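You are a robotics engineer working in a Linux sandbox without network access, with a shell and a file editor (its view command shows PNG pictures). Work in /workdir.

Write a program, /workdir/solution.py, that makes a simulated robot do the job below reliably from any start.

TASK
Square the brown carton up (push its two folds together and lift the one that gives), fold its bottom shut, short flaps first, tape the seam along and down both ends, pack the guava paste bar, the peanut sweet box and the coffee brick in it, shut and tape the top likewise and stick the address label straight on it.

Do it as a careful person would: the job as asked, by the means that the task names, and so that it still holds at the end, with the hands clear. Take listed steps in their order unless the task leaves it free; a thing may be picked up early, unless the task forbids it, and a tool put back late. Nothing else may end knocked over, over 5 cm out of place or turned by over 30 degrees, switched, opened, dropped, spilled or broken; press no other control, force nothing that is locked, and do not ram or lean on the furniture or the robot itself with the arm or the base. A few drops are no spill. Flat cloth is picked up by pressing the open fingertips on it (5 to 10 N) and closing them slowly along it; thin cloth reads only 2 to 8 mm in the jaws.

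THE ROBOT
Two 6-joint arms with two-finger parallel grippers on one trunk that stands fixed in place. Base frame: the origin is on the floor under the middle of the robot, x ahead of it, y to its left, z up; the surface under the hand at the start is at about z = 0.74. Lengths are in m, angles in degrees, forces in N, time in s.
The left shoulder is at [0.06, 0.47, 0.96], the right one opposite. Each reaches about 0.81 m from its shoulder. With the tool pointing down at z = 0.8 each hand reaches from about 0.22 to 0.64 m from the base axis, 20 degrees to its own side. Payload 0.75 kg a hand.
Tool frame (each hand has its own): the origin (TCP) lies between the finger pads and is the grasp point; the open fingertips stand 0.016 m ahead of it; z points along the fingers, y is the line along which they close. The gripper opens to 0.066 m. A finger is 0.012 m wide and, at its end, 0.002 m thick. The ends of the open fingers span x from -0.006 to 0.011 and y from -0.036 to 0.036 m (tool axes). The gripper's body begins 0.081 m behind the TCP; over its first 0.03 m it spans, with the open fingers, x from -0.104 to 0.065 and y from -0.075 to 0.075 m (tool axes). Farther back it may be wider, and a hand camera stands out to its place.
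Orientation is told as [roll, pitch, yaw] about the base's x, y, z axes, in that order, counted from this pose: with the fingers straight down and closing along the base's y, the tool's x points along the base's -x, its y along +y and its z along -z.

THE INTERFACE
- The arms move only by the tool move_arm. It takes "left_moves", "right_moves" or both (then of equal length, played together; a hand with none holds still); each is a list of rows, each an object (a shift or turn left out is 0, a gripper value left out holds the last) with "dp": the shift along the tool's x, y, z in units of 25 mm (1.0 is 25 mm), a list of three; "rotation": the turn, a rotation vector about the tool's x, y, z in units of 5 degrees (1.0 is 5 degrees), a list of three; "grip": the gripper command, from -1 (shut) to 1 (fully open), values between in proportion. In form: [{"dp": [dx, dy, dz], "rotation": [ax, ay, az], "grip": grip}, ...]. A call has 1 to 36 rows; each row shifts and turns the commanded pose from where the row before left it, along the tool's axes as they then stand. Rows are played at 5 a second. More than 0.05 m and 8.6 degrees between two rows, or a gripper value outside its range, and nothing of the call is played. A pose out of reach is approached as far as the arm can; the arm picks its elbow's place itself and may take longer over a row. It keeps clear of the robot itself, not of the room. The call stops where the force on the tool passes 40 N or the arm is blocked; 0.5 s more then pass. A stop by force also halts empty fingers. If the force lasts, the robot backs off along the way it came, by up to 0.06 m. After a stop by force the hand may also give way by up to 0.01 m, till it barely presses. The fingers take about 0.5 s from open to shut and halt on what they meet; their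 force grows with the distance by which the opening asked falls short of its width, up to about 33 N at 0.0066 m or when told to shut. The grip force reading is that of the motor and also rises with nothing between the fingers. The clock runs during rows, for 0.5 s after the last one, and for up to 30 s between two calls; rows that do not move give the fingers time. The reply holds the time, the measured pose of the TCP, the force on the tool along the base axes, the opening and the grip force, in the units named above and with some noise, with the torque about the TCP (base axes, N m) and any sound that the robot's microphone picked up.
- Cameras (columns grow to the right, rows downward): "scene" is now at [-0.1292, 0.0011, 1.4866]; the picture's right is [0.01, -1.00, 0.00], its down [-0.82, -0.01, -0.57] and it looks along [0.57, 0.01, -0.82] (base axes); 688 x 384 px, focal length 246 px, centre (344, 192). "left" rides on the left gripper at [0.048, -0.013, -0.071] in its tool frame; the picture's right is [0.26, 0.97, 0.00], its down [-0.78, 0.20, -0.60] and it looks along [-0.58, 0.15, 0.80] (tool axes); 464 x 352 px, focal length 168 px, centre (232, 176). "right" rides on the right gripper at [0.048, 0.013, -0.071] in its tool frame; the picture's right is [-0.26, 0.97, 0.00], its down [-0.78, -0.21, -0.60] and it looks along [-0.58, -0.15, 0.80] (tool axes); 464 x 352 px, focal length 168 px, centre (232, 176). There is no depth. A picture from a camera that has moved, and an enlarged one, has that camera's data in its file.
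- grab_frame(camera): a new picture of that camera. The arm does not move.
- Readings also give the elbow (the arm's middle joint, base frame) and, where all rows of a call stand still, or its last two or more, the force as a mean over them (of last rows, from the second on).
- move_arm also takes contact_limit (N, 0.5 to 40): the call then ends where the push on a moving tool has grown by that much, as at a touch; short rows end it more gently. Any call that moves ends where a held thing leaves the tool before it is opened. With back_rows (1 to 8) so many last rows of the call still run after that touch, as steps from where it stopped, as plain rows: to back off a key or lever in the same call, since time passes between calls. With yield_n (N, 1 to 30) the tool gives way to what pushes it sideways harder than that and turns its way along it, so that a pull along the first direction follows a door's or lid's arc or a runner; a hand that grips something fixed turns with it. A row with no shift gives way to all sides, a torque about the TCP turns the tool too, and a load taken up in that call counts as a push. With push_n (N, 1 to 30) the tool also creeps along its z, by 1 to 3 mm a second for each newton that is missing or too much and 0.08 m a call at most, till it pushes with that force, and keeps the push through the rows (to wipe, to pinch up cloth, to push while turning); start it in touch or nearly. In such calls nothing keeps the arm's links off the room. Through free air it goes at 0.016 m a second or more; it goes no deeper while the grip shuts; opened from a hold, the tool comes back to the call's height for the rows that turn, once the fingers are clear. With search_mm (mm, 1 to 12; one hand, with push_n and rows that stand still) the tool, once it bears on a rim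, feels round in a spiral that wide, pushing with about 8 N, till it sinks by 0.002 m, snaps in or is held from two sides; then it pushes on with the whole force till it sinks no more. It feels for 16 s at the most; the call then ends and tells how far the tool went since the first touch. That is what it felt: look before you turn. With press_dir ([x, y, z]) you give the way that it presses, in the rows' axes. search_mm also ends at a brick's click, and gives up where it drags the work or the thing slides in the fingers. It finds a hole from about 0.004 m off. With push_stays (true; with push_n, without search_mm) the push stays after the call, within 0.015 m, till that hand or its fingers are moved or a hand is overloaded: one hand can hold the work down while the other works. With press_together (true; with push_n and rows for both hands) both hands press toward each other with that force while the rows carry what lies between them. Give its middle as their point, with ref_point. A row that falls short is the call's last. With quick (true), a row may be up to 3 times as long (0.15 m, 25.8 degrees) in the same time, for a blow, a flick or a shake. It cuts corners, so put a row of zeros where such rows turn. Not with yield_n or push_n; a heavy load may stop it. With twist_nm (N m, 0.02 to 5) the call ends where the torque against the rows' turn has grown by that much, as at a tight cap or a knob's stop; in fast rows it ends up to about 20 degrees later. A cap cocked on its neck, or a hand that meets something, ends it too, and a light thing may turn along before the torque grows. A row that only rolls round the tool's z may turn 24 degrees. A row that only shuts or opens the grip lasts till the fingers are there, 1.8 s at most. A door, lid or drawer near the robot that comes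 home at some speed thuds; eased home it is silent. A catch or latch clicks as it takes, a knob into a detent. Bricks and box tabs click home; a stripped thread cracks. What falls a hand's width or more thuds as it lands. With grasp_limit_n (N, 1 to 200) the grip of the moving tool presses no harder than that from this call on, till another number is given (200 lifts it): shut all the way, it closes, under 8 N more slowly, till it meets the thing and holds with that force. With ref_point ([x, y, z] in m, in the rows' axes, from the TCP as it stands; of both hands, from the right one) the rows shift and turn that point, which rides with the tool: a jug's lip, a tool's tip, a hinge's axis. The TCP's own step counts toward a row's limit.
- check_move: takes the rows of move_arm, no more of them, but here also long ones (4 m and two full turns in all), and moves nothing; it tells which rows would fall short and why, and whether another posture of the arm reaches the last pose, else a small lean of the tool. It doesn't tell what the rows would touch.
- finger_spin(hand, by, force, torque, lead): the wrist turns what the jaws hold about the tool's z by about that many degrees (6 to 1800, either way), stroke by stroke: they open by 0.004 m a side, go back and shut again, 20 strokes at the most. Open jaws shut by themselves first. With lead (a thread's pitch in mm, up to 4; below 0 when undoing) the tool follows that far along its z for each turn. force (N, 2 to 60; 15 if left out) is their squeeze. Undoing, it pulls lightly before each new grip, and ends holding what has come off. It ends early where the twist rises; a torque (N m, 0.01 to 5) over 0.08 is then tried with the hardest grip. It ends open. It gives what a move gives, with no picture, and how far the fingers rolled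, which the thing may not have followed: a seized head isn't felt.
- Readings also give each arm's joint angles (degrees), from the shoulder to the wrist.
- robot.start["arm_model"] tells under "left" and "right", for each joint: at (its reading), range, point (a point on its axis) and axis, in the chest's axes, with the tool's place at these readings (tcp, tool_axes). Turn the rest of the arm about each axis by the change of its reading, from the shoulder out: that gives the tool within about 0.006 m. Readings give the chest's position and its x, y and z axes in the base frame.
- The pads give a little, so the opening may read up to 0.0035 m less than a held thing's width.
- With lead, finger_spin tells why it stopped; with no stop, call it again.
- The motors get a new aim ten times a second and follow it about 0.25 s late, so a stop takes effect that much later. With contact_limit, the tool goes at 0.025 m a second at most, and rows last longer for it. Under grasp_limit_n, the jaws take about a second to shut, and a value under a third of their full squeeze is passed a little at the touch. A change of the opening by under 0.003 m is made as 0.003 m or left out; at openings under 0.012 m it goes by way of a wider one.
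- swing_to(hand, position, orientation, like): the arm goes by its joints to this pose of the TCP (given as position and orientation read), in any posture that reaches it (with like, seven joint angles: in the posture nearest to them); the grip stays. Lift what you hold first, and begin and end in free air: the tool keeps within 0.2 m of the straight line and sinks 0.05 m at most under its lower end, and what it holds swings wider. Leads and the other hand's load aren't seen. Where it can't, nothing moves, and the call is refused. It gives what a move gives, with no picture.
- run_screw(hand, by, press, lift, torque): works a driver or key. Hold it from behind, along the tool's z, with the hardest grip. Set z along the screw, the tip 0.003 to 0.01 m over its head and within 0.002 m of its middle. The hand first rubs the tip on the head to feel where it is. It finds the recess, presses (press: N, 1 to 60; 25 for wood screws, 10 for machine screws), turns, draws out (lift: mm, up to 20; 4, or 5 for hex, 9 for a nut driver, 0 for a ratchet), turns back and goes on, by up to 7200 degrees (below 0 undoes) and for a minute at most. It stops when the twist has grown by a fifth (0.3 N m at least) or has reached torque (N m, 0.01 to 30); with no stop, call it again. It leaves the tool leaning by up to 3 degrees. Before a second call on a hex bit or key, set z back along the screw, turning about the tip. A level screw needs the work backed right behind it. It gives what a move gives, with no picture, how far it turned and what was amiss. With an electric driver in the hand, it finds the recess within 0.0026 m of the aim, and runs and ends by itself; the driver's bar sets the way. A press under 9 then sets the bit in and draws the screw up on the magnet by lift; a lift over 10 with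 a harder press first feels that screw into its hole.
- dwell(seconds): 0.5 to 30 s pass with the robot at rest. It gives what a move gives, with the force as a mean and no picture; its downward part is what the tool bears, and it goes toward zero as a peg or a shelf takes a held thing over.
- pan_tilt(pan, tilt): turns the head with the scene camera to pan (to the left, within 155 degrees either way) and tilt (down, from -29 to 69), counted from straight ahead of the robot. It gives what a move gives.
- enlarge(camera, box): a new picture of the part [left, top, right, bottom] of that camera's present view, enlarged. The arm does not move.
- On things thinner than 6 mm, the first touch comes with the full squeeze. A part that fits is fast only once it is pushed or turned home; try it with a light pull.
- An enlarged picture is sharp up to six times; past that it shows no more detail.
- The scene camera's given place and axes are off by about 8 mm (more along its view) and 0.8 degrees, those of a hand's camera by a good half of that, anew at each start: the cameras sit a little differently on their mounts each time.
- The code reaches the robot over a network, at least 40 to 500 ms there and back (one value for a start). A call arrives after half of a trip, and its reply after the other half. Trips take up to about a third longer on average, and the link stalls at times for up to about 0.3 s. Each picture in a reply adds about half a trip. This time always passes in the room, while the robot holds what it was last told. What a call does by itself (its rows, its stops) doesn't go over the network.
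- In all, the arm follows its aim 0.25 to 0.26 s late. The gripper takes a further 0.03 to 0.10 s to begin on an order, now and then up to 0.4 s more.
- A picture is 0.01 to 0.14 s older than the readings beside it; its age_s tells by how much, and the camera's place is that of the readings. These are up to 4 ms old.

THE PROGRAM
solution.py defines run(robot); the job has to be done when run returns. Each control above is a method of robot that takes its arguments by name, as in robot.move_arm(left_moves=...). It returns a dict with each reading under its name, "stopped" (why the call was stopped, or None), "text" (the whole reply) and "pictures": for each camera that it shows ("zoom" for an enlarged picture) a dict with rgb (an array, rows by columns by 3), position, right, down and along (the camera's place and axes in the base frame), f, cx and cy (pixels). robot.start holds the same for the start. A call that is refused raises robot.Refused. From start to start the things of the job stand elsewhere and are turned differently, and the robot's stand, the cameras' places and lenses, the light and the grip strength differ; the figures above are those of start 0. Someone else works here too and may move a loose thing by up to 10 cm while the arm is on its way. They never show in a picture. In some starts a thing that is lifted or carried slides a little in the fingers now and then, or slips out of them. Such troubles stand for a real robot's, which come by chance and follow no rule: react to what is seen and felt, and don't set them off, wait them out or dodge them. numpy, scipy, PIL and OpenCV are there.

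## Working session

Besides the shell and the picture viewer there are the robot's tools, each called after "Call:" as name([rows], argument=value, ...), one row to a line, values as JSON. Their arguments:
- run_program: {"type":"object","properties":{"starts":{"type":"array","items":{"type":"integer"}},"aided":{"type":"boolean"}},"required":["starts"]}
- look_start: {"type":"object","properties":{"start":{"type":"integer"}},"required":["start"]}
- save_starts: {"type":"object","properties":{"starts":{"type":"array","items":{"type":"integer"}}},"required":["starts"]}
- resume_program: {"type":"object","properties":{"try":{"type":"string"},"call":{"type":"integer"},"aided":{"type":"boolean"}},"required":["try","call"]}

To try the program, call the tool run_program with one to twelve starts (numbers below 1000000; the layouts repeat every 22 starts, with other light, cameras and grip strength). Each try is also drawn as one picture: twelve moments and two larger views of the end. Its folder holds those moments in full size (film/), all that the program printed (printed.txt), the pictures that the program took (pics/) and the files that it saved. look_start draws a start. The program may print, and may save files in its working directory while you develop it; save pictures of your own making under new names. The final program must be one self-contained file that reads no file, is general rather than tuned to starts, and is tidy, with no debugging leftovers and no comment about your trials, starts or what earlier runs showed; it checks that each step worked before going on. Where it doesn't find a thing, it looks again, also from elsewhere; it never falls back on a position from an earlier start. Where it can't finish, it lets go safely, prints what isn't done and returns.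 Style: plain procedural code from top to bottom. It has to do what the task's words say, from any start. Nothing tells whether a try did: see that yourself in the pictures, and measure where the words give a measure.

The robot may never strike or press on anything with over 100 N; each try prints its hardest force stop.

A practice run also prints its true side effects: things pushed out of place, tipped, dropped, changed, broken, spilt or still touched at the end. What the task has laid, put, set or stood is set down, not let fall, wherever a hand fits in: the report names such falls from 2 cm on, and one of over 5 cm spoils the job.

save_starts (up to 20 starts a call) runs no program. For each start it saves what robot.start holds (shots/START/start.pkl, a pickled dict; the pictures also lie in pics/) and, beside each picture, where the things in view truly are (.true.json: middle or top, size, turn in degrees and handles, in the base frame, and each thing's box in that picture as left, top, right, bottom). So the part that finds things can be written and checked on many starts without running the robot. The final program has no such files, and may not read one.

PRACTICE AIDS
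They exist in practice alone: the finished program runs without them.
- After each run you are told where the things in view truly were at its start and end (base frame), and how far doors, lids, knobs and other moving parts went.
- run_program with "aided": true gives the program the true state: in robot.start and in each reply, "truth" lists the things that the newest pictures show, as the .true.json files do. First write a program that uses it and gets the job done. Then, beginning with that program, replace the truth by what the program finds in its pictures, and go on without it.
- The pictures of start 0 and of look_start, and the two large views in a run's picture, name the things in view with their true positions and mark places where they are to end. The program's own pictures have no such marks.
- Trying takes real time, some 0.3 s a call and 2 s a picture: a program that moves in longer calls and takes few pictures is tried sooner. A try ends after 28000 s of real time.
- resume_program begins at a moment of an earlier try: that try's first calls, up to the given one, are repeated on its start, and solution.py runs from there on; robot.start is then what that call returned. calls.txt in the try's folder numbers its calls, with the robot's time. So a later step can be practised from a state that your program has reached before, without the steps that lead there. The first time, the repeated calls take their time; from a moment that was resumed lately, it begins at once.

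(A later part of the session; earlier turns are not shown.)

```bash
cd /workdir/dev && ls && cat core.py
```

```text
core.py
dbg.py
dry.py
e1.py
e10.py
e11.py
e12.py
e13.py
e14.py
e15.py
e16.py
e17.py
e18.py
e19.py
e2.py
e20.py
e21.py
e3.py
e4.py
e5.py
e6.py
e7.py
e8.py
e9.py
fit1.py
fit2.py
fit3.py
flap.py
flap_pinch_old.py
g1.py
g2.py
g3.py
g4.py
gl.py
k1.py
k2.py
k3.py
last.sh
lib0.py
lib1.py
mont.py
rect.py
sq.py
tape.py
tr.py
turn.py
import re
import numpy as np
import cv2
from scipy.spatial.transform import Rotation as Rot

X, Y, Z = np.eye(3)
DOWN = np.diag([-1.0, 1.0, -1.0])
HANDS = ('left', 'right')
SIDE = {'left': 1, 'right': -1}
SHOULDER = {'left': np.array([0.06, 0.47, 0.96]), 'right': np.array([0.06, -0.47, 0.96])}
TABLE = 0.74
TIP = 0.0155
STIFFNESS = np.array([78.0, 750.0, 700.0, 33.0, 110.0, 8.0])
SENSE = {'left': np.array([-1, 1, 1, -1, 1, -1]), 'right': np.ones(6)}
S = {}


class Trouble(Exception):
    """A step could not be done."""


# ---------------------------------------------------------------- geometry

def V(*a):
    return np.array(a, float)


def unit(v):
    return np.asarray(v, float) / np.linalg.norm(v)


def rot(axis, deg):
    return cv2.Rodrigues(unit(axis) * np.radians(deg))[0]


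def rotvec(R):
    return Rot.from_matrix(R).as_rotvec(degrees=True)


def wrap(a, period=360.0):
    return (a + period / 2) % period - period / 2


def heading(v):
    return np.degrees(np.arctan2(v[1], v[0]))


def along(deg):
    return V(np.cos(np.radians(deg)), np.sin(np.radians(deg)), 0)


def frame(z, y):
    """Tool axes with the fingers along z, closing as nearly as may be along y."""
    z = unit(z)
    y = unit(y - z * (z @ y))
    return np.stack([np.cross(y, z), y, z], 1)


def aim(azimuth, tilt, roll=0.0):
    """Tool axes with the fingers tilted from straight down toward the azimuth."""
    return rot(Z, azimuth) @ rot(Y, -tilt) @ DOWN @ rot(Z, roll)


def tip(p, R):
    """The pose that puts the middle of the fingertips at p."""
    return p - TIP * R[:, 2], R


def between(a, b, t):
    return a[0] + (b[0] - a[0]) * t, a[1] @ Rot.from_rotvec(rotvec(a[1].T @ b[1]) * t, degrees=True).as_matrix()


def forward(h, q):
    """Pose of the TCP at the joint angles q."""
    R, p = rot(Z, q[0]) @ rot(Y, q[1]), SHOULDER[h]
    p = p + R @ V(0.06, 0, 0.3)
    R = R @ rot(Y, q[2])
    p = p + 0.3 * R[:, 2]
    R = R @ rot(Z, q[3]) @ rot(Y, q[4]) @ rot(Z, q[5])
    return p + 0.2 * R[:, 2], R


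def joints(h, pose, near=np.zeros(6)):
    """Joint angles for a pose, with the wrist in the posture nearest to `near`."""
    p, R = pose
    w = p - 0.2 * R[:, 2] - SHOULDER[h]
    d = np.clip(np.linalg.norm(w), 0.05, 0.6055)
    lift = np.degrees(np.arctan2(np.hypot(w[0], w[1]), w[2]))
    upper = lift - np.degrees(np.arccos((0.0036 + d * d) / (0.61188 * d)))
    lower = lift + np.degrees(np.arccos((d * d - 0.0036) / (0.6 * d)))
    M = (rot(Z, heading(w)) @ rot(Y, lower)).T @ R
    bend, a = np.degrees(np.arccos(np.clip(M[2, 2], -1, 1))), heading(M[:, 2])
    if abs(wrap(a - near[3])) > 90:
        a, bend = a + 180, -bend
    a = near[3] + wrap(a - near[3])
    roll = heading(((rot(Z, a) @ rot(Y, bend)).T @ M)[:, 0])
    return V(heading(w), upper - 11.31, lower - upper + 11.31, a, bend, near[5] + wrap(roll - near[5]))


def margin(h, pose, near=np.zeros(6)):
    """Degrees that the tightest joint has to spare at a pose."""
    q = joints(h, pose, near)
    return min(68 - q[1], q[2] - 24, 165 - q[2], 172 - abs(q[3]), 123 - q[4], q[4] + 100, 172 - abs(q[5]))


# ---------------------------------------------------------------- arms

def take(reply):
    if 'left_position' in reply:
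        S['r'] = reply
    note(reply)
    return reply


def now(h):
    r = S['r']
    return V(*r[h + '_position']), Rot.from_euler('xyz', r[h + '_orientation'], degrees=True).as_matrix() @ DOWN


def force(h):
    return V(*S['r'][h + '_force'])


def width(h):
    return S['r'][h + '_gripper_width']


def read_joints(h):
    q = np.delete(S['r'][h + '_joint angles'], 2) * SENSE[h]
    return joints(h, now(h), q)


def torques(h, q, push, point=TIP * Z):
    """Joint torques with which a point that rides with the tool pushes with the given force."""
    R, p, axes, points = np.eye(3), SHOULDER[h], [], []
    for axis, angle, link in zip((Z, Y, Y, Z, Y, Z), q, (0 * Z, V(0.06, 0, 0.3), 0.3 * Z, 0 * Z, 0.2 * Z, point)):
        axes.append(R @ axis)
        points.append(p)
        R = R @ rot(axis, angle)
        p = p + R @ link
    return np.cross(axes, p - np.array(points)) @ push


def give(h, d):
    """How far the fingertips yield along d for each newton."""
    return np.sum(torques(h, S['q'][h], d) ** 2 / STIFFNESS)


def lead(h, q):
    """What the command has to lie beyond the joint angles q, for sag, friction and the push asked."""
    upper, hand = 0.306 * np.sin(np.radians(q[1] + 11.3)), 0.7 * torques(h, q, -Z)
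    hand[1] = 0.15 * forward(h, q)[1][:, 2] @ along(q[0])
    drag = V(0.15, 0.52 + 1.6 * max(upper, 0), 0.52, 0.22, 0.27, 0.25)
    sag = V(0, -0.45 - 3.3 * upper - 1.9 * hand[1], -0.4, -1.6 * hand[3], -0.15 * np.cos(np.radians(q[3])) - 1.6 * hand[4], 0)
    effort = torques(h, q, S['push'][h], S['point'][h]) + torques(h, q, *S['load'][h])
    return drag * S['slip'][h] + sag + S['bias'][h] + np.degrees(effort / STIFFNESS)


def bear(h, weight=0.0, middle=0 * Z, point=TIP * Z):
    """Note what the hand carries, and with which point of that it will push; both in the tool's axes."""
    S['load'][h], S['point'][h] = (weight * Z, middle), point


def adopt(h):
    """Take the place where the hand is for the place where it should be."""
    S['goal'][h], S['q'][h] = now(h), read_joints(h)


def settle(h, push):
    """Start afresh from the readings, knowing only with what force the hand pushes."""
    adopt(h)
    S['push'][h] = push
    S['cmd'][h] = forward(h, S['q'][h] + lead(h, S['q'][h]))[0], S['cmd'][h][1]


def begin(robot):
    S.update(robot=robot, goal={}, q={}, cmd={}, slip={}, bias={}, push={}, point={}, load={}, drifted=set(HANDS))
    take(robot.start)
    for h in HANDS:
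        S['slip'][h], S['bias'][h], S['push'][h] = np.zeros(6), np.zeros(6), np.zeros(3)
        bear(h)
        adopt(h)
        S['cmd'][h] = forward(h, S['q'][h] + lead(h, S['q'][h]))


def commands(paths, push):
    """For each row, the pose to send to each hand, so that it passes its path with the push asked."""
    count = len(next(iter(paths.values())))
    steps = {h: (f - S['push'][h]) / count for h, f in push.items()}
    sent = [{h: S['cmd'][h] for h in paths}]
    for k in range(count):
        row, last = {}, sent[-1]
        for h, path in paths.items():
            q = joints(h, path[k], S['q'][h])
            check_reach(h, path[k], q)
            S['push'][h] = S['push'][h] + steps.get(h, 0)
            S['slip'][h] = np.clip(S['slip'][h] + (q - S['q'][h]) / 0.2, -1, 1)
            S['q'][h], S['goal'][h], row[h] = q, path[k], forward(h, q + lead(h, q))
        n = 1 + int(max(max(np.linalg.norm(row[h][0] - last[h][0]) / 0.048,
                            np.linalg.norm(rotvec(last[h][1].T @ row[h][1])) / 8.4) for h in paths))
        sent += [{h: between(last[h], row[h], (i + 1) / n) for h in paths} for i in range(n)]
    return sent


def play(paths, grips, push=None, **options):
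    """Play poses at five a second, easing over to the push asked. Returns why it was cut short, or None."""
    everything = commands(paths, push or {})
    for first in range(0, len(everything) - 1, 36):
        sent, rows = everything[first:first + 37], {}
        for h in paths:
            rows[h + '_moves'] = [{'dp': (a[h][1].T @ (b[h][0] - a[h][0]) / 0.025).tolist(),
                                   'rotation': (rotvec(a[h][1].T @ b[h][1]) / 5).tolist(),
                                   **({'grip': float(grips[h])} if h in grips else {})} for a, b in zip(sent, sent[1:])]
        reply = take(S['robot'].move_arm(**rows, **options))
        S['cmd'].update(sent[-1])
        why = reply['stopped'] or next((key for key in reply if 'out of reach' in key), None)
        if why or 'push_n' in options:
            S['drifted'] |= set(paths)
        if why:
            said(why)
            row = re.search(r'row (\d+)', why)
            for h in paths:
                adopt(h)
                S['push'][h] = np.zeros(3)
                if not reply['stopped']:
                    S['cmd'][h] = forward(h, S['q'][h] + lead(h, S['q'][h]))
                elif row and "row's line" in why:
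                    k = min(int(row.group(1)), len(sent) - 1)
                    (a, _), (b, R) = sent[k - 1][h], sent[k][h]
                    S['cmd'][h] = a + (b - a) * ((now(h)[0] - a) @ (b - a)) / ((b - a) @ (b - a) + 1e-9), R
                else:
                    S['cmd'][h] = now(h)
            return why
    return None


def move(left=None, right=None, speed=0.18, turn=35, grips=None, hold=0, **options):
    """Move one or both hands in straight lines through a pose or a list of poses."""
    ways = {h: w if isinstance(w, list) else [w] for h, w in zip(HANDS, (left, right)) if w is not None}
    paths, last = {h: [] for h in ways}, dict(S['goal'])
    for k in range(max(len(w) for w in ways.values())):
        goal = {h: w[min(k, len(w) - 1)] for h, w in ways.items()}
        n = max(max(np.linalg.norm(goal[h][0] - last[h][0]) / speed,
                    np.linalg.norm(rotvec(last[h][1].T @ goal[h][1])) / turn) for h in ways)
        n = max(1, int(np.ceil(5 * n - 1e-6)))
        for h in ways:
            paths[h] += [between(last[h], goal[h], (i + 1) / n) for i in range(n)]
        last.update(goal)
    return play({h: paths[h] + [last[h]] * hold for h in ways}, grips or {}, **options)


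def swing(h, pose, near=np.zeros(6)):
    """Go to a pose by the joints, into the wrist posture nearest to `near`."""
    q = joints(h, pose, near)
    S['slip'][h], S['bias'][h], S['push'][h] = np.clip((q - S['q'][h]) / 0.2, -1, 1), np.zeros(6), np.zeros(3)
    p, R = forward(h, q + lead(h, q))
    reply = take(S['robot'].swing_to(hand=h, position=p.tolist(), like=np.insert(q * SENSE[h], 2, 0).tolist(),
                                     orientation=Rot.from_matrix(R @ DOWN).as_euler('xyz', degrees=True).tolist()))
    S['goal'][h], S['q'][h], S['cmd'][h] = pose, q, (p, R)
    S['drifted'].discard(h)
    if reply['stopped']:
        raise Trouble('the %s arm met something' % h)


def go(h, way, grip=None, push=None, **options):
    return move(**{h: way}, grips=None if grip is None else {h: grip}, push=None if push is None else {h: push}, **options)


def shift(h, d, **options):
    return go(h, (S['goal'][h][0] + d, S['goal'][h][1]), **options)


def grip(h, value, **options):
    return play({h: [S['goal'][h]]}, {h: value}, **options)


def touch(h, d, limit=9):
    """Move on along d until something is felt. Returns whether it was."""
    return shift(h, d, speed=0.02, contact_limit=limit) is not None


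def learn(*hands):
    """In free air: learn by how much the joints miss their aim, and allow for it from now on."""
    for h in hands:
        p, R = now(h)
        if h in S['drifted']:
            S['drifted'].discard(h)
            S['cmd'][h], p = (S['cmd'][h][0] - lag(h), S['cmd'][h][1]), S['goal'][h][0]
        miss = S['q'][h] - joints(h, (p, R), S['q'][h])
        if abs(S['q'][h][4]) < 15:
            miss[5], miss[3] = miss[5] + miss[3], 0
        S['bias'][h] = np.clip(S['bias'][h] + miss, -5, 5)


def arrive(*hands, within=0.003):
    """In free air: make good what the hands still miss of their aim."""
    for _ in range(3):
        if max(np.linalg.norm(lag(h)) for h in hands) < within:
            return
        learn(*hands)
        move(**{h: S['goal'][h] for h in hands}, hold=1)


def lag(h):
    """From where the hand is to where it should be."""
    return S['goal'][h][0] - now(h)[0]


# ---------------------------------------------------------------- cameras

def project(P, p):
    d = np.asarray(p, float) - P['position']
    z = d @ P['along']
    return np.stack([P['cx'] + P['f'] * (d @ P['right']) / z, P['cy'] + P['f'] * (d @ P['down']) / z], -1)


def picture(camera):
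    return take(S['robot'].grab_frame(camera=camera))['pictures'][camera]


def zoom(camera, P, p, times):
    """An enlarged picture round the point p; P is the camera's whole view."""
    size = V(*P['rgb'].shape[1::-1])
    half = size / times / 2
    c = np.clip(project(P, p), half, size - half)
    return take(S['robot'].enlarge(camera=camera, box=[*map(float, c - half), *map(float, c + half)]))['pictures']['zoom']
```

```bash
cd /workdir/dev && cat dbg.py flap.py tape.py e20.py
```

```text
import json
np.set_printoptions(precision=4, suppress=True, linewidth=200)
T = {}
HEARD=[]
def heard():
    h=','.join(HEARD); HEARD.clear(); return h and 'HEARD '+h
def note(r):
    if r.get('heard'): HEARD.append(r['heard'])
    for t in r.get('truth', []): T[t['name'].replace('brown carton ', '')] = dict(t, at=S['r']['clock'])
DRY=False
def expect(f):
    if not f(): raise SystemExit('expect')
def said(why):
    if 'reach' in why: print([(k,v) for k,v in S['r'].items() if 'reach' in k]); raise SystemExit('reach')
    S['stops'] = S.get('stops', 0) + ('40 N' in why or 'reach' in why or 'blocked' in why or 'passed its' in why)
    if S['stops'] > 3: raise SystemExit('too many stops')
    if 'touch' not in why and 'grown' not in why and 'changed' not in why: print('  stop:', re.sub(r'stopped in |the force on the tool |; the commanded.*| by as much as was asked|\(the readings.*?\)', '', why))
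def check_reach(h, pose, q):
    if margin(h, pose, q) < -3 and S.get('warned') != S['r']['clock']: print('  !reach', h, pose[0], q.round()); S['warned'] = S['r']['clock']
def snap(name, p=(0.42, 0.03, 0.85), k=3, cam='scene'):
    if cam == 'scene' and 'P' not in S: S['P'] = picture(cam)
    P = picture(cam) if k == 1 else zoom(cam, S['P'] if cam == 'scene' else picture(cam), p, k)
    keep(name, P); return P
def plain(v):
    if isinstance(v, dict): return {k: plain(x) for k, x in v.items()}
    if isinstance(v, (list, tuple)): return [plain(x) for x in v]
    return v.tolist() if isinstance(v, (np.ndarray, np.generic)) else v
def keep(name, P, **extra):
    S['n'] = S.get('n', 0) + 1
    cv2.imwrite('s%02d_%s.png' % (S['n'], name), P['rgb'][..., ::-1])
    json.dump(plain({k: v for k, v in P.items() if k != 'rgb'} | {'truth': T, 'extra': extra, 'r': {k: v for k, v in S['r'].items() if k.startswith(('left', 'right', 'clock'))}}), open('s%02d_%s.json' % (S['n'], name), 'w'))
def sh(tag, *hs, a=False):
    t = ' '.join('|%s %s lag %s F%s' % (h[0], ' '.join('%.0f' % (1000*x) for x in now(h)[0]), ','.join('%.0f' % (1000*x) for x in lag(h)), ','.join('%.0f' % x for x in force(h))) + (' w%.1f' % (1000*width(h)) if 0.001 < width(h) < 0.064 else '') for h in hs)
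    print('%s %.0fs %s %s %s' % (tag, S['r']['clock'], t, angles() if a else '', heard()))
def angles():
    if not T: return ''
    return ' '.join('%s=%.0f' % (''.join(w[0] for w in k.split()), t['now']) for k, t in sorted(T.items(), key=lambda kv: kv[0].split()[::-1]) if 'now' in t and t['at'] == S['r']['clock'] and abs(t['now']) > 2.5 and abs(t['now']-90) > 1.1 and k not in ('back wall','right wall')) + ''.join(' %s%s %s' % (k[:2], [round(1000*x) for x in T[k].get('top', T[k].get('centre'))], T[k].get('yaw','')) for k in ([k for k in ('inside','brown carton','back wall') if k in T and T[k]['at'] == S['r']['clock']][:1]))
def lowest(h):
    p, R = now(h); w = width(h) / 2 + 0.002
    return min((p + R @ V(x, y, TIP))[2] for x in (-0.006, 0.006) for y in (-w, w))
LOG = []
def rec(tag=''):
    LOG.append(plain({'tag': tag, **{h: {'qc': joints(h, S['cmd'][h], S['q'][h]), 'qg': S['q'][h], 'qm': joints(h, now(h), S['q'][h]), 'w': S['r'][h + '_force'] + S['r'][h + '_moment']} for h in HANDS}}))
    json.dump(LOG, open('log.json', 'w'))
def carton_truth():
    u = along(T['inside']['yaw'] + 90)
    return V(*T['inside']['top'][:2], 0.74) + 0.045 * u, u, np.cross(Z, u)
def run(robot):
    import traceback
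    begin(robot)
    try: main(robot)
    except BaseException as e:
        print('ABORT', repr(e), [ (f.name,f.lineno) for f in traceback.extract_tb(e.__traceback__)][1:])
def box_truth(default):
    if DRY: return default
    picture('scene'); t=T['brown carton'] if T['brown carton']['at']==S['r']['clock'] else None
    ts=[T[k] for k in ('left wall','right wall','back wall') if k in T and T[k]['at']==S['r']['clock']]
    if t is None:
        a=[T[k] for k in ('left wall','right wall')]; m=(V(*a[0]['centre'])+V(*a[1]['centre']))/2; return V(m[0],m[1],TABLE), wrap(heading(V(*a[0]['centre'])-m)-90,180)
    yaw=wrap(t['yaw']+90-45,180)+45; c=V(*t['centre']); n=along(yaw)*np.sign((V(*ts[0]['centre'])-c)@along(yaw))
    return V(*(c+0.0867*n)[:2],TABLE), yaw
def gun_truth():
    if DRY: return (V(0.495,-0.309,0.769),rot(Z,-5))
    for cam in ('scene','right','left'):
        picture(cam); t=T.get('red tape gun')
        if t and t['at']==S['r']['clock']: break
    else: print('  gun unseen')
    c=V(*t['centre'])
    if t['tilt']<2: return c, rot(Z,t['yaw'])
    from scipy.optimize import least_squares
    G0=now('right')[1]@S['gun'][1]
    def res(v):
        G=Rot.from_rotvec(v).as_matrix()@G0
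        return np.r_[(G@V(-0.0954,-0.0173,0)-(V(*t['handles'][0])-c))/0.001,(np.degrees(np.arccos(G[2,2]))-t['tilt'])/0.5,wrap(heading(G[:,0])-t['yaw'])*np.hypot(*G[:2,0])/0.5]
    return c, Rot.from_rotvec(least_squares(res,np.zeros(3)).x).as_matrix()@G0
def gun_fix():
    if DRY: return
    c,G=gun_truth(); p,R=now('right'); old=S['gun']
    S['gun']=(R.T@(c+G@ROLLER-p),R.T@G); bear('right',4.5,S['load']['right'][1],S['gun'][0]); print('  gunfix',(1000*(S['gun'][0]-old[0])).round(),rotvec(old[1].T@S['gun'][1]).round())
def gs(tag,m,yaw):
    if DRY: return
    c,G=gun_truth(); r=c+G@ROLLER-m; t=along(yaw+90); p,R=now('right')
    print('%s %.0fs roller t%.0f n%.0f z%.0f psi%.0f axis%s slip%s F%s w%.1f %s %s'%(tag,S['r']['clock'],1000*r@t,1000*r@along(yaw),1000*r[2],np.degrees(np.arctan2(-G[:,0]@t,-G[2,0])),np.degrees(V(G[:,2]@t,G[2,2])).round(),rotvec(S['gun'][1].T@R.T@G).round(),V(force('right')@t,force('right')@along(yaw),force('right')[2]).round(),1000*width('right'),angles(),heard()))

# ---------------------------------------------------------------- flaps

def poke(p, azimuth, tilt, roll=0.0):
    return tip(p, aim(azimuth, tilt, roll))


def back(pose, d):
    return pose[0] - d * pose[1][:, 2], pose[1]


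def press(h, newtons, hold=8, way=-Z):
    """Lean on what is under the fingertips, and go on leaning."""
    go(h, S['goal'][h], push_n=newtons, press_dir=list(S['goal'][h][1].T @ way), push_stays=True, hold=hold)
    settle(h, newtons * way)


def fold_short(m, yaw, rim):
    """Fold both short flaps in at once, so far that they stay down. m is the middle of the carton on the table."""
    left = along(yaw + 90)
    def hands(angle, lift=0.0):
        a = np.radians(angle)
        e, z = 0.122 - 0.048 * np.sin(a) + 0.005 * np.cos(a), rim - 0.003 + 0.048 * np.cos(a) + 0.005 * np.sin(a) + lift
        return {h: poke(m + side * e * left + z * Z, yaw - side * 90, np.interp(angle, (0, 90, 135), (55, 38, 29))) for h, side in zip(HANDS, (1, -1))}
    def way(*angles):
        return {h: [hands(a)[h] for a in angles] for h in HANDS}
    move(**hands(-40, 0.03), grips=dict.fromkeys(HANDS, -1))
    move(**hands(-18), speed=0.05)
    learn(*HANDS)
    move(**way(0, 15, 30, 45), speed=0.06, push={'left': -3 * left - 2 * Z, 'right': 3 * left - 2 * Z})
    move(**way(60, 75, 90, 105), speed=0.06, push=dict.fromkeys(HANDS, -5 * Z))
    move(**way(120, 138), speed=0.05, push={'left': 4 * left - 5 * Z, 'right': -4 * left - 5 * Z}, hold=30); sh('short',*HANDS,a=True)
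    move(**way(120, 100, 80), speed=0.08, push=dict.fromkeys(HANDS, 0 * Z))


def carry(start, end, height):
    """Slide and turn the standing carton, with open jaws round two opposite corners."""
    def hands(t, out=0.004):
        m, yaw = (a + (b - a) * t for a, b in zip(start, end))
        poses = {}
        for h, side, azimuth, tilt in (('left', 1, 243 + 0.8 * yaw, 56), ('right', -1, 63 + 0.7 * yaw, 50)):
            n, e = side * along(yaw), side * along(yaw + 90)
            y = along(azimuth + 90)
            p = m + (0.0885 + out) * n + (0.1235 + out) * e - 0.033 * (abs(y @ n) * n + abs(y @ e) * e)
            poses[h] = poke(p + height * Z, azimuth, tilt)
        return poses
    move(**{h: [back(p, d) for d in (0.09, 0.02)] for h, p in hands(0, 0.01).items()}, grips={'left': 1, 'right': 1})
    move(**hands(0, 0.01), speed=0.05); learn(*HANDS)
    move(**{h: [hands(t)[h] for t in np.linspace(0, 1, 7)] for h in HANDS}, speed=0.06, hold=1); sh('carried',*HANDS,a=True); arrive(*HANDS); sh('arrived',*HANDS,a=True); snap('carried')
    move(**{h: back(p, 0.09) for h, p in hands(1, 0.01).items()})


def fold_long(m, yaw, rim):
    """Fold both long flaps in at once, pushing as hard as it takes."""
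    def normal(h, angle):
        return rot(along(yaw + 90), -SIDE[h] * angle) @ (-SIDE[h] * along(yaw))
    def hands(angle, out=0.0):
        poses = {}
        for h, azimuth in (('left', -100), ('right', 88)):
            r = np.interp(angle, (45, 90), (0.073, 0.062)) * (rot(along(yaw + 90), -SIDE[h] * angle) @ Z)
            poses[h] = poke(m + SIDE[h] * 0.087 * along(yaw) + rim * Z + r - (0.005 + out) * normal(h, angle), azimuth, 55)
        return poses
    move(**hands(0, 0.04), grips=dict.fromkeys(HANDS, -1))
    move(**hands(0, 0.015), speed=0.05)
    learn(*HANDS)
    f = 4
    for angle in (12, 22, 30, 38, 48, 60, 75, 90):
        for _ in range(4):
            move(**hands(angle), speed=0.03, hold=1, push={h: f * normal(h, angle) for h in HANDS}); sh('fold%d f%.0f'%(angle,f),*HANDS,a=True)
            short = sum(lag(h) @ normal(h, angle) for h in HANDS)
            f = np.clip(f + np.clip(short / sum(give(h, normal(h, angle)) for h in HANDS), -3, 4), 3, 20)
            if short < 0.012:
                break
        else:
            raise Trouble('the long flaps are stuck')
    snap('long',m+rim*Z,4)
    take(S['robot'].dwell(seconds=6))
    move(**{h: [hands(a)[h] for a in (75, 60, 45, 30)] for h in HANDS}, speed=0.06, push=dict.fromkeys(HANDS, 0 * Z)); sh('back',*HANDS,a=True); snap('back',m+rim*Z,4)

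# ---------------------------------------------------------------- taping

ROLLER, HANDLE = V(0.1415, -0.0505, 0), V(-0.047, -0.018, -0.006)


def gun_hold(slant):
    """The tool's axes in the gun's, with the fingers at that slant to the handle."""
    return rot(Y, -slant) @ DOWN @ rot(Z, 180)


def gun_pose(roller, yaw, lean):
    """The hand's pose that stands the gun on its roller there, with the handle leaning ahead along the seam."""
    x = rot(along(yaw), -lean) @ -Z
    R = np.stack([x, np.cross(-along(yaw), x), -along(yaw)], 1) @ S['gun'][1].T
    return roller - R @ S['gun'][0], R


def take_gun(centre, G):
    p, R = centre + G @ HANDLE, G @ gun_hold(20)
    swing('right', (p + 0.14 * Z, R), V(0, 0, 0, 0, 0, -130))
    go('right', (p + 0.04 * Z, R), grip=0.5)
    learn('right')
    go('right', (p, R), speed=0.06)
    grip('right', -1, grasp_limit_n=200); sh('shut','right')
    S['gun'] = gun_hold(47).T @ (ROLLER - HANDLE), gun_hold(47).T
    bear('right', 4.5, gun_hold(47).T @ (V(0.02, 0, 0) - HANDLE), S['gun'][0])
    go('right', (p + 0.17 * Z, R), speed=0.08)


def hold_seam(m, yaw, rim):
    def fingers(z):
        return poke(m + 0.07 * along(yaw + 90) + (rim + z) * Z, yaw - 90, 48)
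    swing('left', fingers(0.14), V(0, 0, 0, -90, 0, 90))
    go('left', fingers(0.075), grip=0.4)
    learn('left')
    go('left', fingers(0.006), speed=0.05, push=-16 * Z); sh('seam','left',a=True)
    press('left', 20); sh('held','left',a=True)
def main(robot):
    m,yaw=box_truth((V(0.389,0.011,0.74),63)); rim=0.187; t=along(yaw+90); L=0.1355
    move(**{h:(S['goal'][h][0]+V(0,SIDE[h]*0.12,0.06),S['goal'][h][1]) for h in HANDS})
    take_gun(V(0.495,-0.309,0.769),rot(Z,-5))
    def at(e,z,lean): return gun_pose(m+e*t+(rim+0.002+z)*Z,yaw,lean)
    def do(tag,way,push,speed=0.025,**k): go('right',[at(*w) for w in way],speed=speed,push=push,**k); gs(tag,m,yaw)
    go('right',at(-0.18,0.0,10),speed=0.12,turn=25); learn('right'); gun_fix()
    hold_seam(m,yaw,rim)
    m,yaw=box_truth((m,yaw)); t=along(yaw+90)
    go('right',at(-0.155,-0.055,3),speed=0.05); arrive('right'); gun_fix(); gs('ready',m,yaw)
    do('wall',[(-L+0.006,-0.055,3)],3*t,hold=2)
    do('up3',[(-L+0.006,-0.035,3)],3*t)
    do('up6',[(-L+0.012,-0.035,3),(-L+0.012,-0.008,3)],6*t)
    do('round',[(-L,0.005,5),(-L+0.004,0.014,7),(-0.118,0.012,10)],0*t)
    do('on',[(-0.118,0.008,10)],-9*Z,hold=2)
    do('top',[(-0.06,0.008,15),(-0.01,0.008,15)],-9*Z,0.04)
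    go('left',[(S['goal']['left'][0]+0.05*Z,S['goal']['left'][1]),(S['goal']['left'][0]+V(0,0.16,0.08),S['goal']['left'][1])],push=0*Z); gs('let go',m,yaw); snap('letgo',m+rim*Z,4)
```

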